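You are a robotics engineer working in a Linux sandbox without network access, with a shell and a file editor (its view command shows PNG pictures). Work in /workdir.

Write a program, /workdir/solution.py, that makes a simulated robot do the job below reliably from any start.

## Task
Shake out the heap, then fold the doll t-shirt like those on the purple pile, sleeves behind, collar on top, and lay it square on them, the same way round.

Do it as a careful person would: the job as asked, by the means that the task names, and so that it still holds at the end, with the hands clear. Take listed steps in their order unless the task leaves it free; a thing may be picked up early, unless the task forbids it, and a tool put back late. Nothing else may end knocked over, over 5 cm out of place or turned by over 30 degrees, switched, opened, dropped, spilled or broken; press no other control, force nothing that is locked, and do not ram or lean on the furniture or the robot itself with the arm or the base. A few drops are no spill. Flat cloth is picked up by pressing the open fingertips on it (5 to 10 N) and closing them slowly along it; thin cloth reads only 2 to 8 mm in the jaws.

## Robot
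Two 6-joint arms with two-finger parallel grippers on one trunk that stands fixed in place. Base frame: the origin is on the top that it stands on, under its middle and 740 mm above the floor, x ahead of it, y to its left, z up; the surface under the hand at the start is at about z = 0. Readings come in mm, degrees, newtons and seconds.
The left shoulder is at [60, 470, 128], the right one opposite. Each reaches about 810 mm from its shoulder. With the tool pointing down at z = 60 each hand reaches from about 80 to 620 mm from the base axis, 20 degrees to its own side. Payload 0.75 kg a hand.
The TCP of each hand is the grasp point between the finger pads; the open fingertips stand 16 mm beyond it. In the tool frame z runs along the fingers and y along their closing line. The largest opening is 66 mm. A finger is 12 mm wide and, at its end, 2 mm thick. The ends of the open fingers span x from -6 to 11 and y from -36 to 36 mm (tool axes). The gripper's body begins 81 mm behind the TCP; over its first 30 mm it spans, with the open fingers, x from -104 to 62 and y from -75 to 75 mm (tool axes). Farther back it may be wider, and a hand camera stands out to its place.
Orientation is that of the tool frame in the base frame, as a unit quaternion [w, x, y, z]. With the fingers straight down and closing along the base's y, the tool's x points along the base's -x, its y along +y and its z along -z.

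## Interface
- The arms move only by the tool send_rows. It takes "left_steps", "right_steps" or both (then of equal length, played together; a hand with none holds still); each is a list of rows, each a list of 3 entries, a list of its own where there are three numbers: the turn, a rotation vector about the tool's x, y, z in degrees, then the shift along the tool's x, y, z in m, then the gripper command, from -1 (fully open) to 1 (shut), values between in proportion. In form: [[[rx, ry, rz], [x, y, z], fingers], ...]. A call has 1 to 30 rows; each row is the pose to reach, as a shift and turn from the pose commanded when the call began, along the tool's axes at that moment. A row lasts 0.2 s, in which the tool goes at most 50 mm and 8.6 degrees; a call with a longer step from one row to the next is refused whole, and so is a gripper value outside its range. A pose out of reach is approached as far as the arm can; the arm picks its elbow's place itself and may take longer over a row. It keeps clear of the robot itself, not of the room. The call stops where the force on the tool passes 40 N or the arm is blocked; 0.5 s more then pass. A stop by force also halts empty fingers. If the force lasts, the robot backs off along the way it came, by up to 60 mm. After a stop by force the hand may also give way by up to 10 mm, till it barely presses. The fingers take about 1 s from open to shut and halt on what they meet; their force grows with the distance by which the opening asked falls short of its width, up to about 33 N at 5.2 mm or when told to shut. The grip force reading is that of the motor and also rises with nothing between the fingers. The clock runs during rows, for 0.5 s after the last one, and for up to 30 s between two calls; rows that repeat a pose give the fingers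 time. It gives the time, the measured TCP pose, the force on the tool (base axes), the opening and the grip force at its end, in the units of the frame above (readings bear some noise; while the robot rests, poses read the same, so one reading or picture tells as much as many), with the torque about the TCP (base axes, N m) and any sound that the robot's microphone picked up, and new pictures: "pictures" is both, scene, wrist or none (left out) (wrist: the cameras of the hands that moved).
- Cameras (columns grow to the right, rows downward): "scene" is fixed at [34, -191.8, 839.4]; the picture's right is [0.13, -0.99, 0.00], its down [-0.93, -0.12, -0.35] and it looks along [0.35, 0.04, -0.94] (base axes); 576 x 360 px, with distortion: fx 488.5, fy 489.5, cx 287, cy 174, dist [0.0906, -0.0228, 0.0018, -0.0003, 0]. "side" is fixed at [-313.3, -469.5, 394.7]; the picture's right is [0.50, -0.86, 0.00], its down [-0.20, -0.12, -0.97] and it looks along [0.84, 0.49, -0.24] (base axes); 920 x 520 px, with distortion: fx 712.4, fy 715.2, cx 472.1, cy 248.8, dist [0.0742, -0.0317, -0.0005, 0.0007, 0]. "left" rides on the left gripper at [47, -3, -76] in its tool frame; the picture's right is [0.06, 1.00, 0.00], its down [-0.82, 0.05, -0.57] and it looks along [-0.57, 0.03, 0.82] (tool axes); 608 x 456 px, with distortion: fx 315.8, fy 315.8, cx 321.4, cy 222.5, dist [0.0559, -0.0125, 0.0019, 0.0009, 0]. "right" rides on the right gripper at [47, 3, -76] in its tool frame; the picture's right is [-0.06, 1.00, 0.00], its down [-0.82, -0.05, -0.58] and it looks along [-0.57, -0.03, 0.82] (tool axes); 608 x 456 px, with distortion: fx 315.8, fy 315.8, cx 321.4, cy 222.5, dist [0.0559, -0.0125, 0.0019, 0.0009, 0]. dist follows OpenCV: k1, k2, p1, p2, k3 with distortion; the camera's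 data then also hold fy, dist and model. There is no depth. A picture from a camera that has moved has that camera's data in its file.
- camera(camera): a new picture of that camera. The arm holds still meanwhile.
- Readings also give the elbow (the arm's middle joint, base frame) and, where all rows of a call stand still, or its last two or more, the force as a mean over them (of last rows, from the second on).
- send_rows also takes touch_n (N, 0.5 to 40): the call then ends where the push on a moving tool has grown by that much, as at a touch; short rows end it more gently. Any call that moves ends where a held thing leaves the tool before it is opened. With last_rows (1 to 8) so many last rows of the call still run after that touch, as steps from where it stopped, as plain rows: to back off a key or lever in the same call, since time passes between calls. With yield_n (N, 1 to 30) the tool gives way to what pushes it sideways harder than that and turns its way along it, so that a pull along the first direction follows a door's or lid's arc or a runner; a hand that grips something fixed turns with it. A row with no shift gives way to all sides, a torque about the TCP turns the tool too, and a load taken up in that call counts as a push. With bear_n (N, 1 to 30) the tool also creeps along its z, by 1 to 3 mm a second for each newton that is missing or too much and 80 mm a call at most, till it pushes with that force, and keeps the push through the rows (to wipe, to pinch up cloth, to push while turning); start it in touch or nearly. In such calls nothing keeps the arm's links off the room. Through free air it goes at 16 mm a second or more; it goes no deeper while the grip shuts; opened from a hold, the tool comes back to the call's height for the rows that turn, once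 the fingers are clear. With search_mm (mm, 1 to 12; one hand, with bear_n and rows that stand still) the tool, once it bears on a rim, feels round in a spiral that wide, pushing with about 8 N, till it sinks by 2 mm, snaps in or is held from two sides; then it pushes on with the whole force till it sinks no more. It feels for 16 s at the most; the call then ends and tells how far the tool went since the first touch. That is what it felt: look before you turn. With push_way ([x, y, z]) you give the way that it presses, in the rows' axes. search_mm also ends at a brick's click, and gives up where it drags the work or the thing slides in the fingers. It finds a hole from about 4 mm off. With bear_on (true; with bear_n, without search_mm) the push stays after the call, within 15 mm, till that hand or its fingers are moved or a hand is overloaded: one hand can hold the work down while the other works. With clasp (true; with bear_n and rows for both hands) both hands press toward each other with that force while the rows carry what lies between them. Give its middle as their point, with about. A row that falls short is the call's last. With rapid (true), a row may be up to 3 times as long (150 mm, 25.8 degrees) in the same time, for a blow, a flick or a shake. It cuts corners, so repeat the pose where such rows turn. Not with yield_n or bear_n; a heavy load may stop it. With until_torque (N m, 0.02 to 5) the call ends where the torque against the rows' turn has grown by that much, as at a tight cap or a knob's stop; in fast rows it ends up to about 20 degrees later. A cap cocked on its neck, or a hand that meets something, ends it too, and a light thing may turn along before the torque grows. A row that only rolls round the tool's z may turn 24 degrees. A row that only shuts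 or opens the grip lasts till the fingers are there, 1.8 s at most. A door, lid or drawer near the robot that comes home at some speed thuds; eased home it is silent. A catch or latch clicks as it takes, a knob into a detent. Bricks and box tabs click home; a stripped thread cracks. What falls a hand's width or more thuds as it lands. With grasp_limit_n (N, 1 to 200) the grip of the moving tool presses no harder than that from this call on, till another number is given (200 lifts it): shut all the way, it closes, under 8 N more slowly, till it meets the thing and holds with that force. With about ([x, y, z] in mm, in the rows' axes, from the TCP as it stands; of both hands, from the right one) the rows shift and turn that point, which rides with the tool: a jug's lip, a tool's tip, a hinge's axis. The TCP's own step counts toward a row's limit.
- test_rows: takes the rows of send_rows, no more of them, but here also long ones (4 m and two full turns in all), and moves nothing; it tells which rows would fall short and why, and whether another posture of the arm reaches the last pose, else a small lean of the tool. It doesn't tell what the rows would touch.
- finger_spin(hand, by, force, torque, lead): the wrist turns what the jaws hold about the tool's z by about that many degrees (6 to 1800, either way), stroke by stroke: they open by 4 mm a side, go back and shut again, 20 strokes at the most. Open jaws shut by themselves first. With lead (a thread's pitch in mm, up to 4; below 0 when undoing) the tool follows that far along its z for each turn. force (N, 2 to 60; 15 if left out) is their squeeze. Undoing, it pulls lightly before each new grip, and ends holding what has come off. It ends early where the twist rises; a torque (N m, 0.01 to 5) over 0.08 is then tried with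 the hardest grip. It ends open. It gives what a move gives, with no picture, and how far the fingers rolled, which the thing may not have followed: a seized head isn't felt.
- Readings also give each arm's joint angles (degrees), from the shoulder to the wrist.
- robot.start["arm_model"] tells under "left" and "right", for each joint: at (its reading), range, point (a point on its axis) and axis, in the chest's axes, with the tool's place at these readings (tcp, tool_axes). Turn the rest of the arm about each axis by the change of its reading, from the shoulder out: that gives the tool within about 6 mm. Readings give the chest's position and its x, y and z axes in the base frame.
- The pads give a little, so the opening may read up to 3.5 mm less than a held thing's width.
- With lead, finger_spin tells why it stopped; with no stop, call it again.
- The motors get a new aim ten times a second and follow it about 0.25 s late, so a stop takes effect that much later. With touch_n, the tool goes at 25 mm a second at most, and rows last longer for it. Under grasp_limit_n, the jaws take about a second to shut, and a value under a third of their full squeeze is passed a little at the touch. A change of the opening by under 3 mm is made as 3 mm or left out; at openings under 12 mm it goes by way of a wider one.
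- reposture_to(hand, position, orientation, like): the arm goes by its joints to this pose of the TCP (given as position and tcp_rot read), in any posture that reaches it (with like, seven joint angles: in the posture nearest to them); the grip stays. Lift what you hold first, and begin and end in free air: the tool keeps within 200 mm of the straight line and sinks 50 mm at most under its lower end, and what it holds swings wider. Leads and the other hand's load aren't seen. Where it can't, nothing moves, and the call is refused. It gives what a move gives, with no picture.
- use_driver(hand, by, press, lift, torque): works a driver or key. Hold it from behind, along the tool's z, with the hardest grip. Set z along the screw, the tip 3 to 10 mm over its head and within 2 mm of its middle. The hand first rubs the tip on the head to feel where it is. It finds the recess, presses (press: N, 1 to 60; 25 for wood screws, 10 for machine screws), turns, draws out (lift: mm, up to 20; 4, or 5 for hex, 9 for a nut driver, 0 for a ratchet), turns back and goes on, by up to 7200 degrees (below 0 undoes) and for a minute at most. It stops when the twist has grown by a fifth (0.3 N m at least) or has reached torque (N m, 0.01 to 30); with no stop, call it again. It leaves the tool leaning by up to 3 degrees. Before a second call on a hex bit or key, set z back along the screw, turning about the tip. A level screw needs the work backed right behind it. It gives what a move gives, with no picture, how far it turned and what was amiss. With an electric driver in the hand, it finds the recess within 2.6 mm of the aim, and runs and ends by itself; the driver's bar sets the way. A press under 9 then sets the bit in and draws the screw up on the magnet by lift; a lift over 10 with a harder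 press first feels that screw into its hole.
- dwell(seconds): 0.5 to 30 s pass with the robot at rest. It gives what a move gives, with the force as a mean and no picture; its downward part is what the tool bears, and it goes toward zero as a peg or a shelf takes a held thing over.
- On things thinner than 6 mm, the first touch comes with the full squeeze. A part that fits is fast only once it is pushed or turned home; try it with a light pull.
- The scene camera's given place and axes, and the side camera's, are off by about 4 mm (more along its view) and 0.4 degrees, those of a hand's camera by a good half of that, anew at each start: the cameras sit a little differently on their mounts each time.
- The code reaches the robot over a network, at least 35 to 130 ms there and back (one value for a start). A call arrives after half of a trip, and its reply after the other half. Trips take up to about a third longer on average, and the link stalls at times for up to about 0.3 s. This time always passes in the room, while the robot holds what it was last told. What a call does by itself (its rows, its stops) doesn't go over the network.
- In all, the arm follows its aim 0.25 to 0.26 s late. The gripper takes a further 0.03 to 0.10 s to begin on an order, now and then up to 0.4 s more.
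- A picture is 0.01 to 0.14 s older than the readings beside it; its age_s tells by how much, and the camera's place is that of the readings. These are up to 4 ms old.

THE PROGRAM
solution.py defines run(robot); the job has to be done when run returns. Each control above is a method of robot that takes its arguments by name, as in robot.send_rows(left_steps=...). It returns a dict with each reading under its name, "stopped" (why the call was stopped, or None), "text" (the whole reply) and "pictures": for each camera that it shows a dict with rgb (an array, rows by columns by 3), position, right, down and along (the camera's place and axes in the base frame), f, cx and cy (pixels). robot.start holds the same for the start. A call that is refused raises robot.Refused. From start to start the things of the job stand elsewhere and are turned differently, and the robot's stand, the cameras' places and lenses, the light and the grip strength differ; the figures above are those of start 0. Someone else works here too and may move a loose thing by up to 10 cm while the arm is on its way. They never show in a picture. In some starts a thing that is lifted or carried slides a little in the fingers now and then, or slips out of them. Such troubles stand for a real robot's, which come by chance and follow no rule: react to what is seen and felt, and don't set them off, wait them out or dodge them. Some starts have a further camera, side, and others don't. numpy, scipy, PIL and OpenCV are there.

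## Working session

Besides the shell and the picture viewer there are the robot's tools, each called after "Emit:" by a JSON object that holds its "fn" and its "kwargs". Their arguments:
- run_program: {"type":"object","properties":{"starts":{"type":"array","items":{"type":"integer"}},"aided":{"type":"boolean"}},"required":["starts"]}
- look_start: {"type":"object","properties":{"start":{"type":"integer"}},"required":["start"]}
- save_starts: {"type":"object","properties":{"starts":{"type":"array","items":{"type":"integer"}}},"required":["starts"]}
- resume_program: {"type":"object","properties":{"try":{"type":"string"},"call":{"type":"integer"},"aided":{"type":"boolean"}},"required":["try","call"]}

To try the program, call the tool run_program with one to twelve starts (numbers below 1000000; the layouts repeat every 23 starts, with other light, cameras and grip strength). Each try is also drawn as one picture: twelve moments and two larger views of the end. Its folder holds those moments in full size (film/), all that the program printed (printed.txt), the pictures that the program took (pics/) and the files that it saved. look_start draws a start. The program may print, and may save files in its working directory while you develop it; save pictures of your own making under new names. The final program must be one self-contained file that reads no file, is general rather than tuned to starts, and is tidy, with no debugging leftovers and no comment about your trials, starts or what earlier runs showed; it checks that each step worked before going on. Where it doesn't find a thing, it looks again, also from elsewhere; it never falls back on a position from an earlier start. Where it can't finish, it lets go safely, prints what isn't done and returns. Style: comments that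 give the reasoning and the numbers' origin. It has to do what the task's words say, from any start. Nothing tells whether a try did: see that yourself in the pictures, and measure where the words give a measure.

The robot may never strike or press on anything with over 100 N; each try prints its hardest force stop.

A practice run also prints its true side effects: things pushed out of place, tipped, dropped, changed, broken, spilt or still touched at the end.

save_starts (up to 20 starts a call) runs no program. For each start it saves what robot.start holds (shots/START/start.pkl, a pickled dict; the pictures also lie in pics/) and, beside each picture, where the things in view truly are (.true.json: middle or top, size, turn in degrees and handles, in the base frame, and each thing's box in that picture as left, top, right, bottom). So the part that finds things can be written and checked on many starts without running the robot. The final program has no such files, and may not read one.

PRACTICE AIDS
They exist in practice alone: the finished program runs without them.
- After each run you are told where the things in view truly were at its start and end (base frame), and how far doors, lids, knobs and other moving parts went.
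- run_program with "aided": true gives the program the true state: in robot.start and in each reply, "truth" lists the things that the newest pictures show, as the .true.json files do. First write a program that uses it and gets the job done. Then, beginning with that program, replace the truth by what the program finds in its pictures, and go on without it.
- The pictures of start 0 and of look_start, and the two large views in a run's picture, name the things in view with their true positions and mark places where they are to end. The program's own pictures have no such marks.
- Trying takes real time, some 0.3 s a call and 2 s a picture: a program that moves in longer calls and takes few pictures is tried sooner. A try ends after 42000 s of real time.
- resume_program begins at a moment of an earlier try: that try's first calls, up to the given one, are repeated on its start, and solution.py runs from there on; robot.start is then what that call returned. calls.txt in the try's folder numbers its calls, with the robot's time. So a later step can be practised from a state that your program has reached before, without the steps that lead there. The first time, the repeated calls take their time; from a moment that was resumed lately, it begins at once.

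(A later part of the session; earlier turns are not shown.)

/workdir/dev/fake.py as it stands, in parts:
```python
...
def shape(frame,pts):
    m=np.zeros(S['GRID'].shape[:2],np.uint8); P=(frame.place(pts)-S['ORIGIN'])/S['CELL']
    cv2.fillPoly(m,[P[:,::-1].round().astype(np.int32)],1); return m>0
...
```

```bash
cd /workdir; cat dev/job.py; cat dev/dbg.py; cat dev/build.sh
```

```text
# ---------------------------------------------------------------- pinching and letting go
Grasp = namedtuple('Grasp', 'pose sweep cost')
PARK = {'left': Pose(np.array([300.0, 390.0, 190.0]), -20.0, UPRIGHT, 44.0),
        'right': Pose(np.array([380.0, -480.0, 190.0]), 0.0, UPRIGHT, 44.0)}


def grasp_options(hand, depth, end, closing, slack, width, need, inward=None, yaw=None):
    centres = end + np.stack(np.meshgrid(*[np.arange(-40.0, 41.0, 2.0)] * 2), -1).reshape(-1, 2)
    options = []
    for off in np.arange(-slack, slack + 1.0, 10.0):
        along, across = unit(closing + off), unit(closing + off + 90.0)
        line = np.linspace(-width / 2, width / 2, 12)[:, None] * along
        cost = np.linalg.norm(centres - end, axis=1) + 0.15 * abs(off) * (slack < 80)
        for side in (-11.0, 0.0, 11.0):
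            under = sample(depth, centres[:, None] + line + side * across)
            cost += 2.0 * np.maximum(0.0, need - (under > 0).mean(1) * width) + 0.15 * under.max(1) * (slack >= 80)
        centre = centres[cost.argmin()]
        sweep = 4.0 * along if inward is None else width / 2 * along * np.sign(along @ inward)
        for turn in (90.0, -90.0):
            twist = wrap(closing + off + turn - radial(hand, centre))
            facing = radial(hand, centre) + twist
            if abs(twist) > 148 or (yaw is not None and abs(wrap(facing - yaw)) > 90):
                continue
            for tilt in np.arange(-20.0, 46.0, 5.0):
                pose = Pose(at(centre, 0.0), facing, tilt * unit(facing), width)
                if (all(strain(hand, pose.shifted(STILL, z)) == 0 for z in (3.0, 35.0)) and room(hand, pose) > 15
                        and abs(wrist_angles(hand, pose)[2]) < 155):
                    options.append(Grasp(pose, sweep, cost.min() + 0.03 * abs(twist) + 0.004 * (tilt - 5.0) ** 2))
    return sorted(options, key=lambda grasp: grasp.cost)


def choose(options):
    if not all(options.values()):
        raise Halt('the shirt lies out of reach')
    if len(options) == 1:
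        return {hand: found[0] for hand, found in options.items()}
    pairs = sorted(((a, b) for a in options['left'] for b in options['right']), key=lambda p: p[0].cost + p[1].cost)
    for left, right in pairs[:3000]:
        if clearance(left.pose, right.pose) > 40:
            return {'left': left, 'right': right}
    raise Halt('the hands have no room side by side')


def park(arms):
    arms.move({hand: [pose.but(tip=at(pose.tip, max(pose.tip[2], 80.0))), PARK[hand]] for hand, pose in arms.pose.items()}, step=48)


def take(arms, mask, grasps, height=0.0):
    def above(pose):
        return [pose.shifted(STILL, 95.0), pose.shifted(STILL, 35.0 + height)]
    for h, g in grasps.items(): log(' grasp', h, g.pose.tip[:2], g.pose.yaw, g.pose.lean, g.cost)
    if not arms.move({hand: above(grasp.pose) for hand, grasp in grasps.items()}):
        raise Halt('blocked on the way to the shirt')
    offsets, aims = {}, {}
    for hand, grasp in grasps.items():
        offsets[hand], match = hand_offset(arms.picture(hand), mask, grasp.pose.tip)
        log(' offset', hand, offsets[hand], match * 100)
        aims[hand] = grasp.pose.shifted(offsets[hand] - 3.0 * unit(radial(hand, grasp.pose.tip)) - 0.12 * grasp.pose.lean)
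    for attempt in range(3):
        arms.move({hand: [aim.shifted(STILL, 10.0 + height)] for hand, aim in aims.items()})
        arms.pinch({hand: grasps[hand].sweep for hand in aims}); rep(arms, 'pinch', aims)
        middle = GRID[mask].mean(0)
        aims = {hand: aim.shifted(6.0 * unit(heading(middle - aim.tip[:2]))).but(width=aim.width + 6.0)
                for hand, aim in aims.items() if arms.width(hand) < 0.9}
        if not aims:
            return offsets
        arms.move({hand: [arms.pose[hand].but(width=aim.width).shifted(STILL, 30.0), aim.shifted(STILL, 30.0)] for hand, aim in aims.items()})
    raise Halt('the fingers closed empty')


def carry(arms, ways, **options):
    if not arms.move(ways, **options) or min(arms.width(hand) for hand in ways) < 0.5:
        rep(arms, 'LOST')
        raise Halt('the shirt slipped')


def let_go(arms, ways, width=28.0, wipe=22.0):
    opened = {hand: arms.pose[hand].but(width=width) for hand in ways}
    arms.move({hand: [opened[hand], opened[hand].shifted(wipe * way, 2.0), opened[hand].shifted((wipe + 12.0) * way, 40.0)]
               for hand, way in ways.items()}, step=16)


def look(arms, near, height=3.0):
    park(arms)
    view = View(arms.picture('scene'), height); log('LOOK', brief(arms))
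    return view, min(patches(view), key=lambda patch: np.linalg.norm(GRID[patch].mean(0) - near))


# ---------------------------------------------------------------- shaking out
def abreast(centre, z, half, turn=0.0, yaws=(-90.0, 90.0), leans=(24.0, 24.0)):
    out = unit(90.0 + turn)
    return {hand: Pose(at(np.array(centre) + side * half * out, z), yaw + turn, -side * inward * out, 0.0)
            for hand, side, yaw, inward in zip(HANDS, (1, -1), yaws, leans)}


def together(*stations):
    return {hand: [station[hand] for station in stations] for hand in stations[0]}


def shake(arms):
    high = {hand: eased(hand, pose.shifted(STILL, 40.0)) for hand, pose in arms.pose.items()}
    carry(arms, {hand: [high[hand]] for hand in HANDS})
    carry(arms, {hand: [pose.shifted(STILL, z) for z in (-100.0, -100.0, 0.0, 0.0) * 2 + (-40.0,)] for hand, pose in high.items()},
          step=140, rapid=True, rest=2)




def edge_at(shirt, mask, across, end):
    edge = shirt.local(outline(mask))
    band = edge[np.abs(edge[:, 1] - across) < 5]
    if not len(band):
        raise Halt('no edge')
    return band[np.argmax(end * band[:, 0])]


def slip_off(arms, backs, width=30.0):
    ways = {}
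    for hand, back in backs.items():
        pose = arms.pose[hand]
        upper = pose.axes[:, 1] * np.sign(pose.axes[2, 1])
        opened = pose.but(tip=pose.tip + 0.4 * width * abs(upper[2]) * upper, width=width)
        ways[hand] = [opened, opened.shifted(24.0 * back, 14.0), opened.shifted(26.0 * back, 50.0)]
    arms.move(ways, step=12)




np.set_printoptions(precision=1,suppress=True,linewidth=220)
_LOG=open('log.txt','w')
def log(*a):
    print(*[round(float(x),1) if isinstance(x,(float,np.floating)) else x for x in a],file=_LOG,flush=True)
def truth(A,name='purple'):
    T=A.reading.get('truth')
    if not T: return None
    if isinstance(T,dict): T=T.get('things',T)
    T=[t for t in T if name in t['name']]
    return max(T,key=lambda t:t['centre'][2]) if T else None
def brief(A):
    t=truth(A)
    return '' if t is None else f"oc={np.array(t['own_corners']).astype(int).tolist()} neck={np.array(t['neck']).astype(int).tolist()} open={t['lies_open']} top={t['top_z']}"
def rep(A,tag,hands=HANDS):
    s=f"{tag} t={A.reading['time']:.1f}"
    for h in hands:
        p=A.measured(h).tip; s+=f" | {h[0]} {p.round().astype(int)} e={(p-A.pose[h].tip).round().astype(int)} w={A.width(h)} j={np.round(A.reading[h+'_joint angles'][4:]).astype(int)}{wrist_angles(h,A.pose[h])[:3].round().astype(int)}"
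    log(s)
PILES=[(313,-485,22),(398,-467,-22),(263,-432,6),(301,-444,8),(339,-481,-14),(325,-430,-2),(392,-432,-15),(437,-415,38),(375,-488,-17),(410,-411,29),(377,-479,-22),(390,-464,-21),(347,-470,11),(430,-455,25),(405,-473,-30),(336,-401,6),(386,-427,-27),(312,-421,-8),(418,-426,10),(444,-480,28),(371,-375,-20),(393,-377,-19),(307,-406,24)]
def layout(A):
    t=truth(A,'folded')
    return int(np.argmin([np.hypot(p[0]-t['centre'][0],p[1]-t['centre'][1]) for p in PILES]))
def note(reply):
    for l in reply['text'].split('\n'):
        if l.strip() and not l.startswith(('time','left_','right_','chest','pictures','left joints','right joints','stops so')): log('   TEXT',l[:200])
def audit(A,rows):
    n=len(next(iter(rows.values())))
    P=[{h:rows[h][k] if h in rows else A.pose[h] for h in HANDS} for k in range(n)]
    c=[clearance(p['left'],p['right']) for p in P]; k=int(np.argmin(c))
    if c[k]<20: log('   NEAR',c[k],P[k]['left'].tip,P[k]['right'].tip)
    for h in rows:
        for name,f,lim in (('STRAIN',lambda p:strain(h,p),1),('ROOM',lambda p:-room(h,p),-15),('ROLL',lambda p:abs(wrist_angles(h,p)[2]),155)):
            p=max(rows[h],key=f)
            if f(p)>lim: log('   '+name,h,f(p),p.tip,p.yaw,p.lean)
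cd /workdir; cat dev/core.py dev/dbg.py dev/job.py dev/$1.py > solution.py; python3 -c "import ast;ast.parse(open(\"solution.py\").read())"
```

```bash
cd /workdir; cat dev/x8.py
```

```text
LENGTH = -HEM[0]
SPREAD = Frame((345.0, 98.0), 75.0)
RUNWAY = Frame((648.0, 12.0), 19.0)
COLLAR_LINE = mirrored([(-9.0, 18.0), NECK, (-20.0, 74.0)]) + [(-9.0, 18.0), NECK, (-20.0, 74.0)]


def fit_near(view, patch, line, guess, reach, swing):
    pattern = edge_points(line)
    return fit_edges([(patch, view.cloth | view.wood, pattern)], guess.place(pattern[0].mean(0)), reach, guess.angle + np.arange(-swing, swing + 1.0, 6.0))


def fit_lying(view, patch, guess, left=HEM[1], right=HEM[1]):
    """The shirt's frame (origin between the neck's points), its length, and the misfits of collar and hem."""
    collar, top = fit_near(view, patch, COLLAR_LINE, guess, 42.0, 18.0)
    length = -edge_at(Frame(collar.origin, guess.angle), patch, 0.0, -1)[0]
    skirt, bottom = fit_near(view, patch, [(70.0, left), (0.0, left), (0.0, -right), (70.0, -right)],
                             Frame(collar.origin - length * guess.ahead, guess.angle), 56.0, 18.0)
    axis = collar.origin - skirt.origin
    log('lying', collar.origin, collar.angle, top, '|', skirt.origin, skirt.angle, bottom, '|', heading(axis), np.linalg.norm(axis))
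    return Frame(collar.origin, heading(axis)), float(np.linalg.norm(axis)), max(top, bottom)


def open_by_ends(arms, mask):
    edge = outline(mask)
    spans = np.linalg.norm(edge[:, None] - edge, axis=-1)
    ends = sorted(edge[list(np.unravel_index(spans.argmax(), spans.shape))], key=lambda p: -p[1])
    depth = depth_map(mask)
    take(arms, mask, choose({hand: grasp_options(hand, depth, end, 0.0, 90.0, 42.0, 38.0, yaw=radial(hand, end)) for hand, end in zip(HANDS, ends)}))
    left, right = (arms.pose[hand] for hand in HANDS)
    top = abreast((320, -45), 380, 172)
    carry(arms, {'right': [right.shifted(STILL, 70.0), abreast((360, -45), 250, 125)['right'], abreast((330, -45), 380, 125)['right'], top['right']],
                 'left': [left.shifted(STILL, 22.0), abreast((330, -45), 25, 70)['left'], abreast((330, -45), 115, 75)['left'], top['left']]})
    shake(arms); rep(arms, 'shaken')
    way = [abreast((310, -70), 340, 172, part * SPREAD.angle, leans=(12.0, 12.0)) for part in (0.33, 0.67)]
    way += [abreast(SPREAD.place([v, 0]), z, half, SPREAD.angle, leans=(-4.0, 0.0))
            for v, z, half in ((-205, 300, 172), (-197, 230, 172), (8, 100, 172), (-95, 12, 176))]
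    carry(arms, together(*way)); rep(arms, 'laid')
    let_go(arms, {'left': SPREAD.left, 'right': -SPREAD.left}, wipe=5.0)


def press_and_slide(arms, stations, force):
    """stations: for each hand, poses a row apart; the first is 10 mm above the touch."""
    down = np.mean([poses[0].axes.T @ -UP for poses in stations.values()], axis=0)
    arms.move({hand: [poses[0].shifted(STILL, 75.0), poses[0]] for hand, poses in stations.items()})
    return arms.play({hand: [eased(hand, pose) for pose in poses[:1] * 4 + poses + poses[-1:]] for hand, poses in stations.items()},
                     bear_n=force, push_way=(down / np.linalg.norm(down)).tolist())


def smooth(arms, shirt, length, extra):
    holder = Pose(at(shirt.place([-28.0, 0.0]), 10.0), shirt.angle - 180.0, -31.0 * shirt.ahead, 62.0)
    wiper = Pose(at(shirt.place([32.0 - length, 0.0]), 10.0), shirt.angle, 31.0 * shirt.ahead, 62.0)
    pulls = np.arange(0.0, LENGTH - length + extra + 6.0, 12.0)
    press_and_slide(arms, {'left': [holder] * len(pulls), 'right': [wiper.shifted(-pull * shirt.ahead) for pull in pulls]}, 5.0); rep(arms, 'smoothed')


def tuck(arms, mask, shirt, length, side, lines, top):
    depth, out = depth_map(mask), side * shirt.left
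    spots = {'left': (-42.0, lines[0]), 'right': (18.0 - length, lines[1])}
    offsets = take(arms, mask, choose({hand: grasp_options(hand, depth, shirt.place([v, side * u]), shirt.angle + 90, 0.0, 40.0, 36.0, None, shirt.angle - turn)
                                       for (hand, (v, u)), turn in zip(spots.items(), (180.0, 0.0))}))
    ways = {}
    for hand, apart in zip(HANDS, (3.0, -3.0 - max(0.0, LENGTH - length))):
        pose = arms.pose[hand]
        v, u = shirt.local(arms.measured(hand).tip[:2] - offsets[hand]); log(' from', hand, v, u)
        ways[hand] = [pose.but(tip=at(shirt.place([v + apart, u + side * du]) + offsets[hand], z), lean=pose.lean - roll * out)
                      for du, z, roll in ((-30, 40, 0), (-0.9 * top, 0.85 * top, 10), (-top - 10, top, 25), (-0.85 * top, 0.85 * top, 30), (-52, 55, 40), (-24, 24, 45), (-16, 16, 45))]
    carry(arms, {hand: way[:3] for hand, way in ways.items()}, step=25)
    carry(arms, {hand: way[3:] for hand, way in ways.items()}, step=20); rep(arms, 'tucked')
    slip_off(arms, {hand: out for hand in HANDS})


def slide_strip(arms, shirt, goal):
    frames = [shirt.toward(goal, part) for part in np.linspace(0.0, 1.0, 22)]
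    press_and_slide(arms, {hand: [Pose(at(frame.place([v, 0.0]), z), frame.angle + turn, UPRIGHT, 30.0) for frame in frames]
                           for hand, v, z, turn in (('left', -62.0, 18.0, -90.0), ('right', -280.0, 12.0, 90.0))}, 5.0); rep(arms, 'turned')


def snap(arms):
    if 'side' in arms.robot.start['pictures']: arms.picture('side')


def slide_pile(arms, route, top, force):
    frames = [route[0]]
    for a, b in zip(route, route[1:]):
        count = int(max(np.linalg.norm(b.origin - a.origin) / 18.0, abs(wrap(b.angle - a.angle)) / 4.0)) + 1
        frames += [a.toward(b, (k + 1) / count) for k in range(count)]
    poses = [Pose(at(frame.origin, top + 10.0), frame.angle, UPRIGHT, 66.0) for frame in frames]
    arms.move({'right': [poses[0].shifted(STILL, 80.0), poses[0]]})
    arms.play({'right': [eased('right', poses[0])] * 7}, bear_n=force); rep(arms, 'pressed', ['right'])
    for first in range(1, len(poses), 29):
        sunk = arms.pose['right'].tip[2] - top - 10.0
        part = poses[first:first + 29]
        arms.play({'right': [eased('right', pose.shifted(STILL, sunk)) for pose in part + part[-1:]]}, bear_n=force)
    rep(arms, 'slid', ['right'])
    arms.move({'right': [poses[-1].shifted(STILL, 70.0)]})


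def piles(arms):
    T=arms.reading.get('truth',[]); T=T.get('things',T) if isinstance(T,dict) else T
    log('PILES',[(t['centre'],t['yaw']+90) for t in T if 'folded' in t['name']])


def halve_onto(arms, mask, shirt, pile, high):
    edge, depth = shirt.local(outline(mask)), depth_map(mask)
    band = edge[np.abs(edge[:, 0] + 184.0) < 10][:, 1]
    spots = {'left': band.max() - 22.0, 'right': band.min() + 22.0}; log('band', band.min(), band.max())
    offsets = take(arms, mask, choose({hand: grasp_options(hand, depth, shirt.place([-184.0, u]), shirt.angle, 0.0, 44.0, 40.0, None, shirt.angle - np.sign(u) * 90.0)
                                       for hand, u in spots.items()}), 8.0)
    start = dict(arms.pose)
    grips = {hand: shirt.local(arms.measured(hand).tip[:2] - offsets[hand]) for hand in HANDS}; log(' grips', grips)
    end = Frame(pile.place([-76.0 + 184.0, -np.mean([band.min(), band.max()])]), pile.angle)

    def station(part, z):
        frame = shirt.toward(end, part)
        turn = wrap(frame.angle - shirt.angle)
        return {hand: Pose(at(frame.place(grips[hand] * [1.0, 1.05]) + offsets[hand], z), pose.yaw + turn, pose.lean @ np.array([unit(turn), unit(turn + 90.0)]) - 12.0 * part * frame.ahead, 0.0)
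                for hand, pose in start.items()}
    carry(arms, together(station(0.04, 32), station(0.22, 0.8 * high), station(0.45, high)), step=22); rep(arms, 'third'); snap(arms)
    carry(arms, together(station(0.72, high + 5)), step=22); snap(arms)
    carry(arms, together(station(0.93, 85), station(1.0, 64)), step=22, rest=1); rep(arms, 'dragged'); snap(arms); arms.picture('left'); arms.picture('right')
    opened = {hand: pose.but(width=26.0) for hand, pose in arms.pose.items()}
    arms.move({hand: [pose, pose.shifted(STILL, 55.0)] for hand, pose in opened.items()}, step=12)


def survey(arms, near, height=3.0, without=None):
    park(arms)
    view = View(arms.picture('scene'), height); log('LOOK', brief(arms))
    if without is not None:
        hidden = (np.abs(without.local(GRID)) < (104.0, 100.0)).all(-1)
        for name in ('cloth', 'purple', 'orange', 'wood'): setattr(view, name, getattr(view, name) & ~hidden)
    return view, min(patches(view), key=lambda patch: np.linalg.norm(GRID[patch].mean(0) - near))


def run(robot):
    arms = Arms(robot); n = layout(arms); log('layout', n)
    home = Frame(PILES[n][:2], PILES[n][2])
    lines = ((84.0, 76.0), (80.0, 68.0))[n % 2]; high = (78.0, 105.0)[n // 2 % 2]
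    try:
        view, mask = survey(arms, truth(arms)['centre'][:2])
        open_by_ends(arms, mask)
        shirt = SPREAD
        for attempt in range(3):
            view, mask = survey(arms, shirt.place([-120, 0]), 3.0, home)
            shirt, length, misfit = fit_lying(view, mask, shirt)
            if misfit > 7: raise Halt('not flat')
            if length > 322 or attempt == 2: break
            smooth(arms, shirt, length, 24.0)
        tuck(arms, mask, shirt, length, -1, lines, 125.0)
        view, mask = survey(arms, shirt.place([-160, 0]), 5.0, home)
        shirt, length, misfit = fit_lying(view, mask, shirt, right=lines[1] + 6)
        tuck(arms, mask, shirt, length, 1, lines, 125.0)
        view, mask = survey(arms, shirt.place([-160, 0]), 8.0, home)
        shirt, length, misfit = fit_lying(view, mask, shirt, lines[1] + 6, lines[1] + 6)
        slide_strip(arms, shirt, RUNWAY)
        view, mask = survey(arms, RUNWAY.place([-160, 0]), 8.0, home); snap(arms)
        shirt, length, misfit = fit_lying(view, mask, RUNWAY, lines[1] + 6, lines[1] + 6)
        stage = Frame(shirt.place([-length - 104.0, 0.0]), shirt.angle)
        via = Frame(stage.place([-5.0, -185.0]), stage.angle)
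        slide_pile(arms, [home, via, stage], 40.0, 12.0)
        park(arms); view = View(arms.picture('scene'), 33.0); piles(arms)
        patch = view.cloth & (np.abs(stage.local(GRID)) < (104.0, 120.0)).all(-1)
        pile, misfit = fit_pile(view, patch); log('pile', stage.origin, stage.angle, pile.origin, pile.angle, misfit)
        if abs(wrap(pile.angle - stage.angle)) > 25: pile = stage
        halve_onto(arms, mask, shirt, pile, high)
        view, mask = survey(arms, stage.origin, 50.0); piles(arms); snap(arms)
        final, size = fit_box(mask, pile.angle); log('final', pile.local(final.origin), wrap(final.angle - pile.angle), size)
        slide_pile(arms, [pile, via, home], 66.0, 12.0)
        arms.move({'right': [Pose(np.array([420.0, -150.0, 200.0]), 45.0, UPRIGHT, 44.0)]}); arms.picture('scene'); log(brief(arms)); piles(arms)
    except Halt as why:
        print('halt', why); log('HALT', why)
```

View /workdir/start0/pics/000_scene.png

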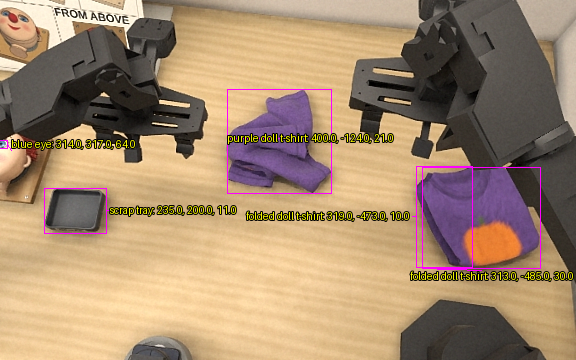

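View /workdir/start0/pics/000_side.png

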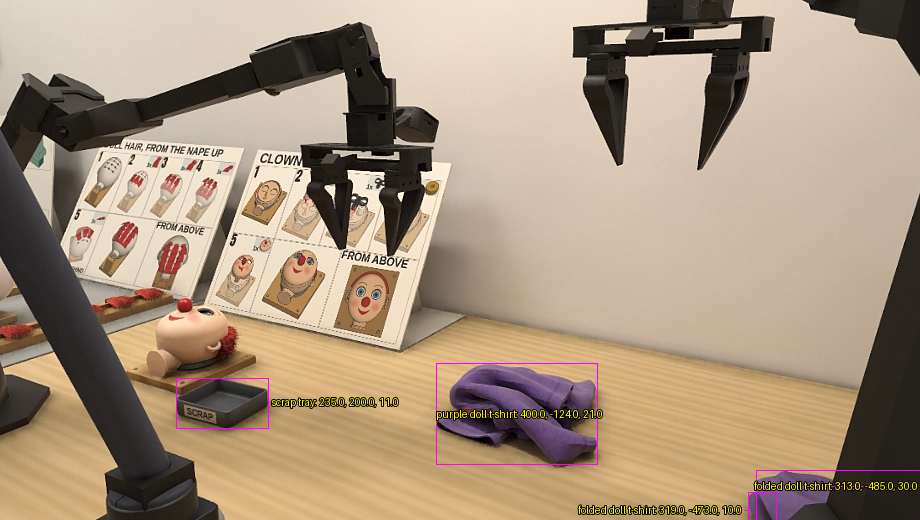

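```bash
cd /workdir; ls runs | tail -14; ls runs/026_start10 runs/026_start10/pics; cat runs/026_start10/log.txt | cut -c1-260; cat dev/stages.py dev/sheet.py dev/fake.py dev/f8.py
```

```text
025_start3
025_start5
026_start0
026_start1
026_start10
026_start11
026_start12
026_start2
026_start3
026_start4
026_start5
026_start6
026_start7
026_start8
runs/026_start10:
calls.txt
film
film.png
log.txt
pics
printed.txt
solution.py

runs/026_start10/pics:
000_left.json
000_left.png
000_right.json
000_right.png
000_scene.json
000_scene.png
000_side.json
000_side.png
002_scene.json
002_scene.png
004_left.json
004_left.png
005_right.json
005_right.png
018_scene.json
018_scene.png
023_scene.json
023_scene.png
025_left.json
025_left.png
026_right.json
026_right.png
036_scene.json
036_scene.png
038_left.json
038_left.png
039_right.json
039_right.png
049_scene.json
049_scene.png
055_scene.json
055_scene.png
056_side.json
056_side.png
063_scene.json
063_scene.png
065_left.json
065_left.png
066_right.json
066_right.png
071_side.json
071_side.png
073_side.json
073_side.png
075_side.json
075_side.png
076_left.json
076_left.png
077_right.json
077_right.png
081_scene.json
081_scene.png
082_side.json
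082_side.png
089_scene.json
089_scene.png
layout 10
LOOK oc=[[254, -195, 2], [306, -188, 21], [407, -218, 3], [302, -28, 1]] neck=[407, -167, 8] open=0.27 top=62.0
 grasp left [294. -50.] -30.0 [13.  -7.5] 28.4
 grasp right [ 410. -198.] -0.0 [ 0. -0.] 30.0
 offset left [ 2. -0.] 93.0
 offset right [2. 8.] 92.8
pinch t=11.8 | l [293 -56   5] e=[ -2 -14   7] w=5.6 j=[-11  56  44][ 11  57 -44] | r [ 412 -186    3] e=[3 9 7] w=3.2 j=[ 0 58 38][ 0 58 38]
shaken t=21.9 | l [323 122 368] e=[  3  -5 -12] w=4.8 j=[ 19  90 -42][-18  92  41] | r [ 323 -210  372] e=[ 3  7 -8] w=3.0 j=[ 21 104 -49][ 21 105 -50]
laid t=28.1 | l [155  53   6] e=[ 4  1 -6] w=5.0 j=[ 4 61 59][ -4  62 -59] | r [490 -32  14] e=[-1  7  2] w=2.8 j=[   0   72 -120][   0   72 -120]
LOOK oc=[[185, -70, 9], [431, -135, 4], [509, -8, 18], [158, 57, 6]] neck=[366, 89, 3] open=0.59 top=27.0
lying [370.9  95.5] 76.0 1.8 | [ 308.7 -108.9] 75.0 2.1 | 73.1 213.7
smoothed t=43.5 | l [365  63   3] e=[ 2 -6  7] w=61.6 j=[ 40  48 -92][-39  48  91] | r [ 283 -205   12] e=[ 7 11  7] w=61.6 j=[ 47  22 -73][ 46  23 -74]
LOOK oc=[[146, -199, 9], [394, -263, 3], [530, -45, 13], [156, 57, 1]] neck=[366, 90, 3] open=0.97 top=20.0
lying [370.3  95.7] 77.1 1.7 | [ 269.  -238.9] 75.1 2.0 | 73.2 349.6
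 grasp left [438.5  31.1] -106.8 [-1.4 -4.8] 1.7
 grasp right [ 347.  -243.7] 73.2 [1.4 4.8] 1.0
 offset left [ 2. -0.] 96.9
 offset right [-2.  8.] 90.7
pinch t=56.3 | l [437  28   1] e=[ 2 -7  7] w=4.2 j=[  5  76 -60][-4 76 60] | r [ 344 -229    3] e=[5 8 7] w=5.0 j=[  4  46 -37][  4  45 -38]
 from left -45.9 -81.8
 from right -325.9 -73.1
tucked t=61.8 | l [421  34  16] e=[-2 -2  0] w=3.8 j=[ 28  89 -69][-28  89  69] | r [ 327 -223   18] e=[-1  5  2] w=4.2 j=[ 32  87 -60][ 31  87 -61]
LOOK oc=[[153, -200, 4], [329, -244, 1], [335, 27, 1], [164, 59, 1]] neck=[378, 83, 3] open=0.75 top=23.0
lying [379.4  88.8] 76.2 1.6 | [ 271.3 -238.7] 75.2 3.7 | 71.7 344.9
 grasp left [286.5  69.2] -108.3 [-3.1 -9.5] 7.5
 grasp right [ 204.8 -197.8] 71.7 [1.6 4.7] 0.3
 offset left [2. 4.] 96.6
 offset right [-6.  4.] 89.5
pinch t=76.2 | l [292  70   2] e=[ 9 -8  7] w=4.8 j=[ 10  49 -58][-10  50  58] | r [ 196 -189    2] e=[3 7 7] w=4.6 j=[ 1 40 -8][ 1 40 -9]
 from left -49.4 77.5
 from right -322.9 79.8
tucked t=81.7 | l [310  63  18] e=[ 2 -5  2] w=4.0 j=[-60  31  10][58 31 -9] | r [ 213 -195   17] e=[2 1 1] w=4.2 j=[-52  62  54][-52  62  54]
LOOK oc=[[202, -202, 3], [330, -244, 2], [328, 26, 1], [368, 9, 5]] neck=[381, 85, 14] open=0.53 top=33.0
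lying [378.7  89. ] 76.7 1.7 | [ 266.4 -231. ] 70.7 2.9 | 70.6 339.1
turned t=99.2 | l [582 -15  14] e=[-7 -7  7] w=30.0 j=[  1  39 -29][ 0 40 29] | r [382 -74   3] e=[-1  5  7] w=30.0 j=[  0  68 -58][  0  67 -59]
LOOK oc=[[305, -35, 4], [354, -165, 2], [567, 11, 1], [572, -37, 5]] neck=[644, -2, 9] open=0.55 top=25.0
lying [653.5  -4.4] 20.0 2.5 | [320.5 -89.7] 16.0 3.0 | 14.4 343.7
pressed t=107.0 | r [ 378 -473   35] e=[1 6 7] w=65.6 j=[ 1 54 20][ 0 53 20]
slid t=112.6 | r [ 231 -116   32] e=[11 -1  7] w=64.2 j=[-1 58 52][ 0 58 51]
PILES [([232.0, -117.0, 30.0], 13.0), ([241.0, -106.0, 10.0], 10.0)]
pile [ 219.8 -115.5] 14.4 [ 233.6 -117.5] 11.0 3.1
band -78.3 74.6
 grasp left [462.2   0.9] -75.6 [  8.7 -33.9] 4.4
 grasp right [ 489.2 -104.6] 104.4 [-9.9 38.7] 6.8
 offset left [-0.  6.] 98.0
 offset right [-4. 16.] 91.0
pinch t=126.4 | l [463  12   4] e=[ 0 -2  7] w=5.0 j=[ 35  34 -58][-33  35  57] | r [488 -89  21] e=[0 6 7] w=3.4 j=[ 45  62 -97][ 45  63 -97]
 grips {'left': array([-182.2,   57.8]), 'right': array([-181.5,  -57. ])}
third t=128.9 | l [320 -15  89] e=[ -1   6 -16] w=4.4 j=[ 28  40 -40][-27  41  38] | r [ 344 -126   94] e=[  0   2 -11] w=3.2 j=[ 46  62 -93][ 46  62 -92]
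dragged t=132.7 | l [149 -61  62] e=[ 0  4 -2] w=4.4 j=[ 31  26 -28][-30  28  26] | r [ 171 -168   61] e=[ 3  5 -3] w=3.4 j=[ 58  48 -98][ 57  49 -97]
LOOK oc=[[272, -12, 23], [279, -181, 48], [277, -95, 47], [264, -133, 58]] neck=[316, -95, 35] open=0.33 top=75.0
PILES [([223.0, -118.0, 30.0], 9.0), ([240.0, -107.0, 10.0], 10.0)]
final [-7.2  2.5] -1.0 [182.7 184.7]
pressed t=144.0 | r [ 235 -114   46] e=[2 4 7] w=65.4 j=[ 0 61 53][ 0 60 53]
   TEXT stopped in row 21 (right hand): the force on the tool passed its limit at 45 N (the readings are from after the stop); the commanded pose is now the measured one
slid t=148.7 | r [ 319 -385    2] e=[0 0 0] w=65.6 j=[ 2 46 16][ 2 46 16]
oc=[[293, -139, 51], [279, -215, 10], [297, -247, 25], [281, -284, 15]] neck=[336, -256, 20] open=0.25 top=81.0
PILES [([223.0, -121.0, 30.0], 9.0), ([240.0, -109.0, 10.0], 10.0)]
"""stages.py run starts idx-list(from the end or front) res box [cols]"""
import sys,glob
sys.path.insert(0,'/workdir/dev')
from geo import *; from mont import mont
pre,st,idx,res,box=sys.argv[1],sys.argv[2].split(','),[int(k) for k in sys.argv[3].split(',')],float(sys.argv[4]),eval(sys.argv[5])
cols=int(sys.argv[6]) if len(sys.argv)>6 else len(st); z=float(sys.argv[7]) if len(sys.argv)>7 else 5
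ims=[];lab=[]
for k in idx:
    for s in st:
        fs=sorted(glob.glob(f'/workdir/runs/{pre}_start{s}/pics/*_scene.png'))
        if -len(fs)<=k<len(fs):
            im=ortho(load_pic(fs[k]),*box,z,res)[:,:,::-1]; ims.append((255*(im/255.)**.7).astype(np.uint8)); lab.append(s+':'+fs[k].split('/')[-1][:3])
        else: ims.append(np.zeros((4,4,3),np.uint8)); lab.append('')
cv2.imwrite('/workdir/view/a.png',mont(ims,cols,1,lab))
"""sheet.py run nscene nside [res box crop]: last rectified scene pictures and last side pictures of a try"""
import sys,glob
sys.path.insert(0,'/workdir/dev')
from geo import *; from mont import mont
d=f'/workdir/runs/{sys.argv[1]}/pics/'; a,b=int(sys.argv[2]),int(sys.argv[3])
res=float(sys.argv[4]) if len(sys.argv)>4 else 1.2
box=eval(sys.argv[5]) if len(sys.argv)>5 else (130,530,-310,130)
crop=eval(sys.argv[6]) if len(sys.argv)>6 else (20,560,30,520)
fs=sorted(glob.glob(d+'*scene.png'))[-a:] if a else []; gs=sorted(glob.glob(d+'*side.png'))[-b:] if b else []
ims=[ortho(load_pic(f),*box,3,res)[:,:,::-1] for f in fs]
w=int((box[3]-box[2])/res)
ims+=[cv2.resize(cv2.imread(f)[crop[2]:crop[3],crop[0]:crop[1]],(w,w*(crop[3]-crop[2])//(crop[1]-crop[0])),interpolation=cv2.INTER_AREA) for f in gs]
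ims=[(255*(im/255.)**.7).astype(np.uint8) for im in ims]
cv2.imwrite('/workdir/view/a.png',mont(ims,4,1,[f[f.rindex('/')+1:][:3] for f in fs+gs]))
"""Kinematic dry run with synthetic pictures: checks code paths, reach and clearances."""
import sys,pickle,os,time,numpy as np,cv2
from scipy.spatial.transform import Rotation as Rot
os.chdir('/tmp'); src=open('/workdir/solution.py').read(); S={}; exec(compile(src,'solution.py','exec'),S)
class Fake:
    class Refused(Exception): pass
    def __init__(s,n):
        s.start=pickle.load(open(f'/workdir/shots/{n}/start.pkl','rb')); s.r={k:v for k,v in s.start.items() if k!='truth'}; s.t=0
    def send_rows(s,**k):
        for h in ('left','right'):
            rows=k.get(h+'_steps')
            if not rows: continue
            assert len(rows)<=30
            w,x,y,z=s.r[h+'_tcp_rot']; R=Rot.from_quat([x,y,z,w]); p=np.array(s.r[h+'_position']); lp,lR=p,R; m=3 if k.get('rapid') else 1
            for rv,d,g in rows:
                q=p+R.apply(np.array(d)*1000); Q=R*Rot.from_rotvec(np.radians(rv))
                assert np.linalg.norm(q-lp)<=50*m and np.degrees((lR.inv()*Q).magnitude())<=8.6*m,(h,np.linalg.norm(q-lp),np.degrees((lR.inv()*Q).magnitude()))
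                lp,lR=q,Q
            if 'bear_n' in k: lp=lp-[0,0,7]
            x,y,z,w=lR.as_quat(); s.r[h+'_position']=lp.tolist(); s.r[h+'_tcp_rot']=[w,x,y,z]; s.r[h+'_grip_width']=max(3,33*(1-g)); n=len(rows)
        s.t+=.2*n+.6
        return dict(s.r,stopped=None,text='',time=s.t)
    def camera(s,camera): return dict(s.r,time=s.t,pictures={camera:s.start['pictures'].get(camera)})
def shape(frame,pts):
    m=np.zeros(S['GRID'].shape[:2],np.uint8); P=(frame.place(pts)-S['ORIGIN'])/S['CELL']
    cv2.fillPoly(m,[P[:,::-1].round().astype(np.int32)],1); return m>0
half=[(-9,18),(0,41),(-33,105),(-75,203),(-146,176),(-135,128),(-338,128)]
FULL=S['mirrored'](half)+half
from fake import *
import sys
n=int(sys.argv[1])
R=Fake(n); A=S['Arms'](R); F=S['Frame']; S['hand_offset']=lambda *a:(np.zeros(2),1.); park=lambda:S['park'](A); log=S['log']
park(); v=S['View'](R.start['pictures']['scene']); m=max(S['patches'](v),key=lambda p:S['GRID'][p].mean(0)[1])
S['open_by_ends'](A,m); park(); f=S['SPREAD']
S['smooth'](A,f,210.,24.); park()
for side in (-1,1): S['tuck'](A,shape(f,FULL),f,335.,side,(84,76),125.); park()
g=S['RUNWAY']; S['slide_strip'](A,f,g); park()
P=S['PILES'][n]; P=F(P[:2],P[2]); st=F(g.place([-442,0]),g.angle); via=F(st.place([-5,-185]),st.angle)
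S['slide_pile'](A,[P,via,st],40.,14.); park()
S['halve_onto'](A,shape(g,[(0,41),(-22,82),(-338,78),(-338,-78),(-22,-82),(0,-41)]),g,st,78.); park()
S['slide_pile'](A,[st,via,P],65.,12.); park()
print('sim',R.t); print(open('log.txt').read())
```

```bash
cd /workdir/dev; python3 stages.py 026 10,3,0,6 -2 0.8 "(90,400,-270,40)" 4 50; cp ../view/a.png ../view/b.png; python3 - <<'E'
import cv2,numpy as np,glob
ims=[]
for k in ('056','071','073','075','082'):
    im=cv2.imread(f'/workdir/runs/026_start10/pics/{k}_side.png'); ims.append(cv2.resize(im,(613,346)))
ims.append(cv2.resize(cv2.imread('/workdir/runs/026_start10/pics/081_scene.png'),(613,346)))
cv2.imwrite('/workdir/view/a.png',np.vstack([np.hstack(ims[:3]),np.hstack(ims[3:])]))
E
```

```text
(no output)
```

View /workdir/view/b.png

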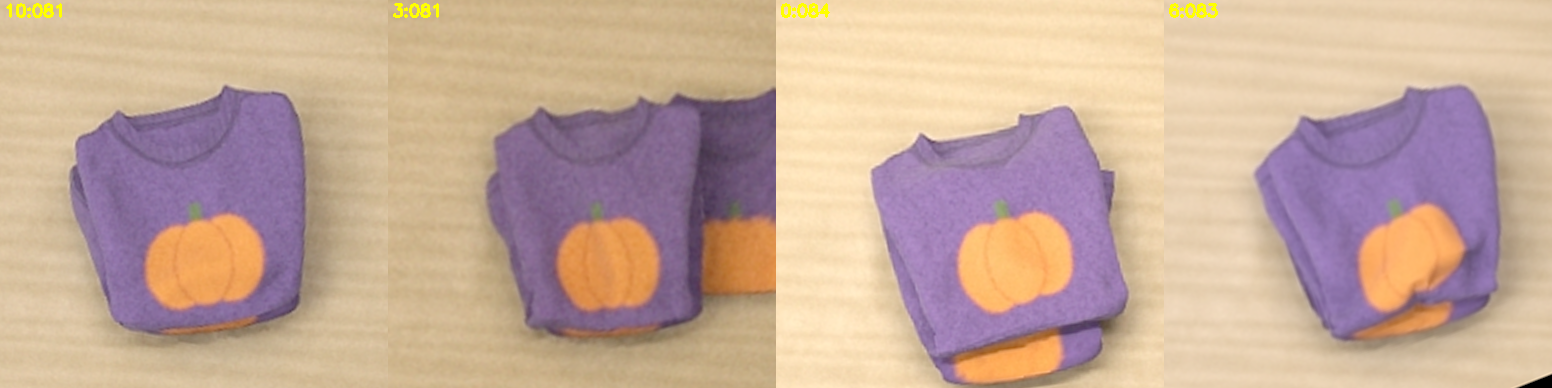

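View /workdir/view/a.png

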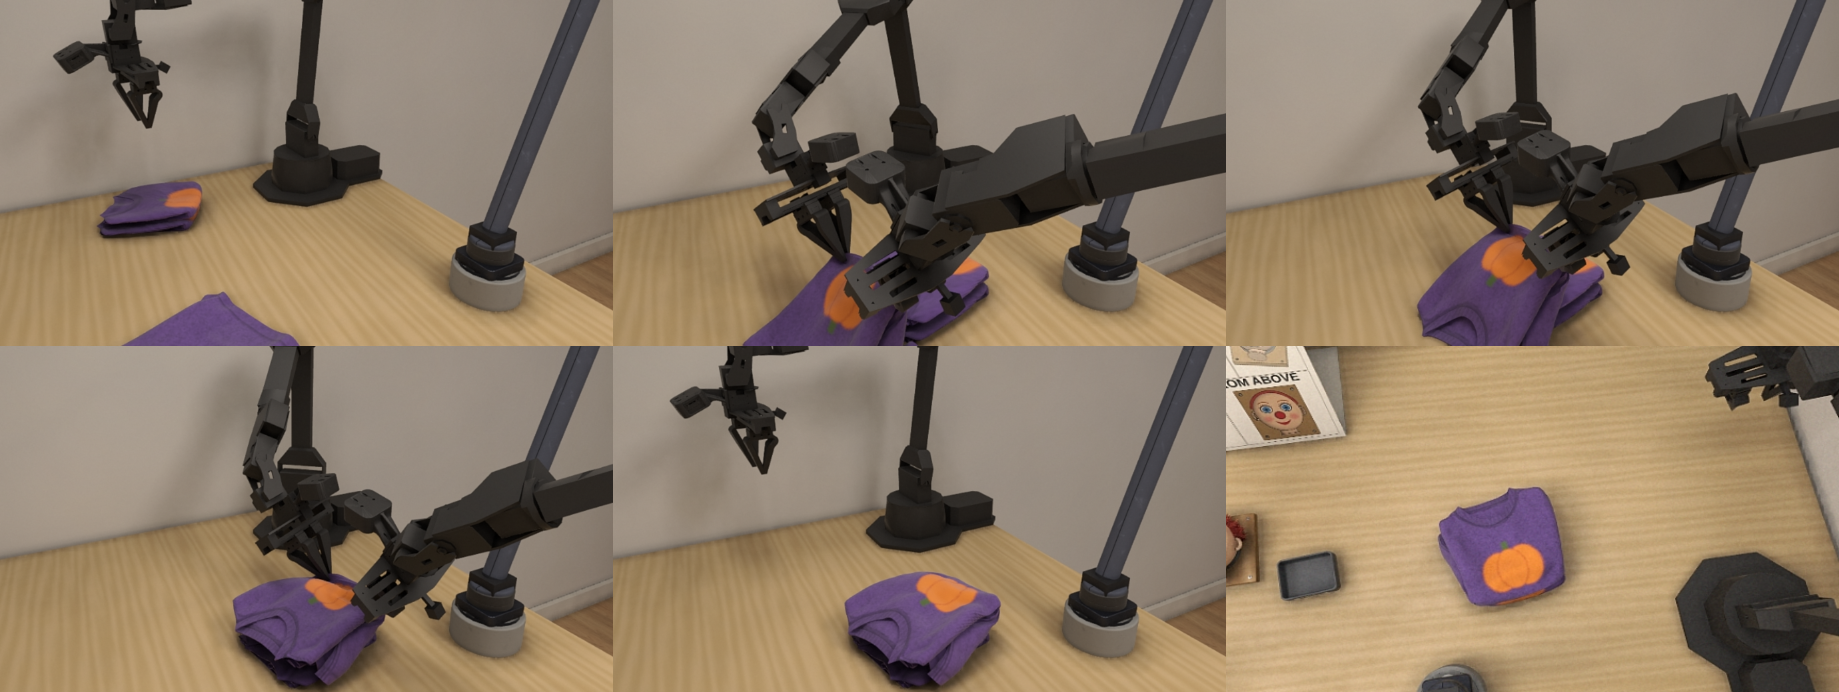

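```bash
cd /workdir; for s in 4 5 8; do cut -c1-250 runs/026_start$s/log.txt; echo; done; ls runs/026_start4/film; python3 - <<'E'
import cv2,numpy as np,glob
rows=[]
for s in (4,5,8):
    fs=sorted(glob.glob(f'/workdir/runs/026_start{s}/film/*'))
    print(len(fs),cv2.imread(fs[0]).shape)
E
```

```text
layout 4
LOOK oc=[[255, -252, 2], [301, -226, 21], [406, -218, 3], [240, -79, 1]] neck=[388, -170, 8] open=0.26 top=62.0
 grasp left [254. -90.] -90.0 [ -0. -10.] 29.1
 grasp right [ 402. -196.] 20.0 [4.7 1.7] 27.7
 offset left [-4. -0.] 97.6
 offset right [-2. -6.] 91.4
pinch t=11.6 | l [267 -87   5] e=[14 -1  7] w=5.5 j=[  2  67 -22][-4 66 22] | r [ 398 -202    4] e=[-1  6  7] w=4.4 j=[-2 50 20][-2 50 20]
   TEXT stopped in row 12 (left hand): the held thing left the tool; the commanded pose is now the measured one
LOST t=15.0 | l [329  19   9] e=[0 0 0] w=0.0 j=[ 18  44 -47][-18  44  47] | r [ 361 -173  224] e=[0 0 0] w=4.1 j=[ 18  79 -50][ 18  79 -51]
HALT the shirt slipped

layout 5
LOOK oc=[[251, -264, 2], [301, -248, 21], [406, -262, 3], [272, -92, 1]] neck=[398, -212, 8] open=0.27 top=62.0
 grasp left [ 272. -106.] -110.0 [ -5.1 -14.1] 28.6
 grasp right [ 392. -246.] 90.0 [ 0. 10.] 29.1
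 offset left [ 4. -4.] 94.7
 offset right [8. 2.] 96.6
pinch t=17.4 | l [ 289 -108    4] e=[10 -1  7] w=3.8 j=[ 10  71 -47][-11  71  47] | r [ 402 -243    5] e=[0 4 7] w=3.5 j=[ 12  48 -69][ 12  48 -69]
   TEXT stopped in row 7 (left hand): the held thing left the tool; the commanded pose is now the measured one
LOST t=20.1 | l [331  23   8] e=[0 0 0] w=0.0 j=[ 19  44 -49][-19  43  50] | r [ 364 -173  232] e=[0 0 0] w=3.2 j=[ 19  79 -56][ 19  79 -56]
HALT the shirt slipped

layout 8
LOOK oc=[[305, -205, 2], [355, -187, 21], [460, -198, 3], [321, -32, 1]] neck=[451, -148, 8] open=0.26 top=62.0
 grasp left [326. -50.] -110.0 [-1.7 -4.7] 28.7
 grasp right [ 452. -186.] 100.0 [-2.6 14.8] 29.3
 offset left [-4. -4.] 89.9
 offset right [-4. -4.] 97.0
pinch t=11.3 | l [332 -51   2] e=[8 1 7] w=3.6 j=[  3  77 -49][-4 77 49] | r [ 450 -189    3] e=[0 4 7] w=4.6 j=[ 17  55 -80][ 17  55 -80]
   TEXT stopped in row 7 (right hand): the held thing left the tool; the commanded pose is now the measured one
LOST t=13.9 | l [332  27   9] e=[0 0 0] w=3.6 j=[ 18  44 -49][-18  44  49] | r [ 367 -171  231] e=[0 0 0] w=0.0 j=[ 19  80 -57][ 19  80 -57]
HALT the shirt slipped

00_0s.png
01_0s.png
02_1s.png
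03_1s.png
04_1s.png
05_7s.png
06_7s.png
07_12s.png
08_12s.png
09_12s.png
10_15s.png
11_15s.png
12 (400, 640, 3)
12 (400, 640, 3)
12 (400, 640, 3)
```

```bash
cd /workdir; python3 - <<'E'
import cv2,numpy as np,glob
ims=[cv2.imread(sorted(glob.glob(f'/workdir/runs/026_start{s}/film/*'))[-1]) for s in (4,5,8)]
big=[cv2.imread(f'/workdir/runs/026_start{s}/film.png') for s in (4,5,8)]
print(big[0].shape)
b=[cv2.resize(x[-x.shape[1]*400//1280:,:],(640,200)) for x in big]
cv2.imwrite('/workdir/view/a.png',np.vstack([np.hstack(ims),np.hstack(b)]))
E
cat runs/026_start4/printed.txt | cut -c1-400 | head; cat runs/026_start4/calls.txt | cut -c1-200
```

```text
(1000, 1280, 3)
halt the shirt slipped
1 1.4 s send_rows
2 1.5 s camera
3 5.4 s send_rows
4 5.4 s camera
5 5.5 s camera
6 6.5 s send_rows
7 11.6 s send_rows
8 15.0 s send_rows
```

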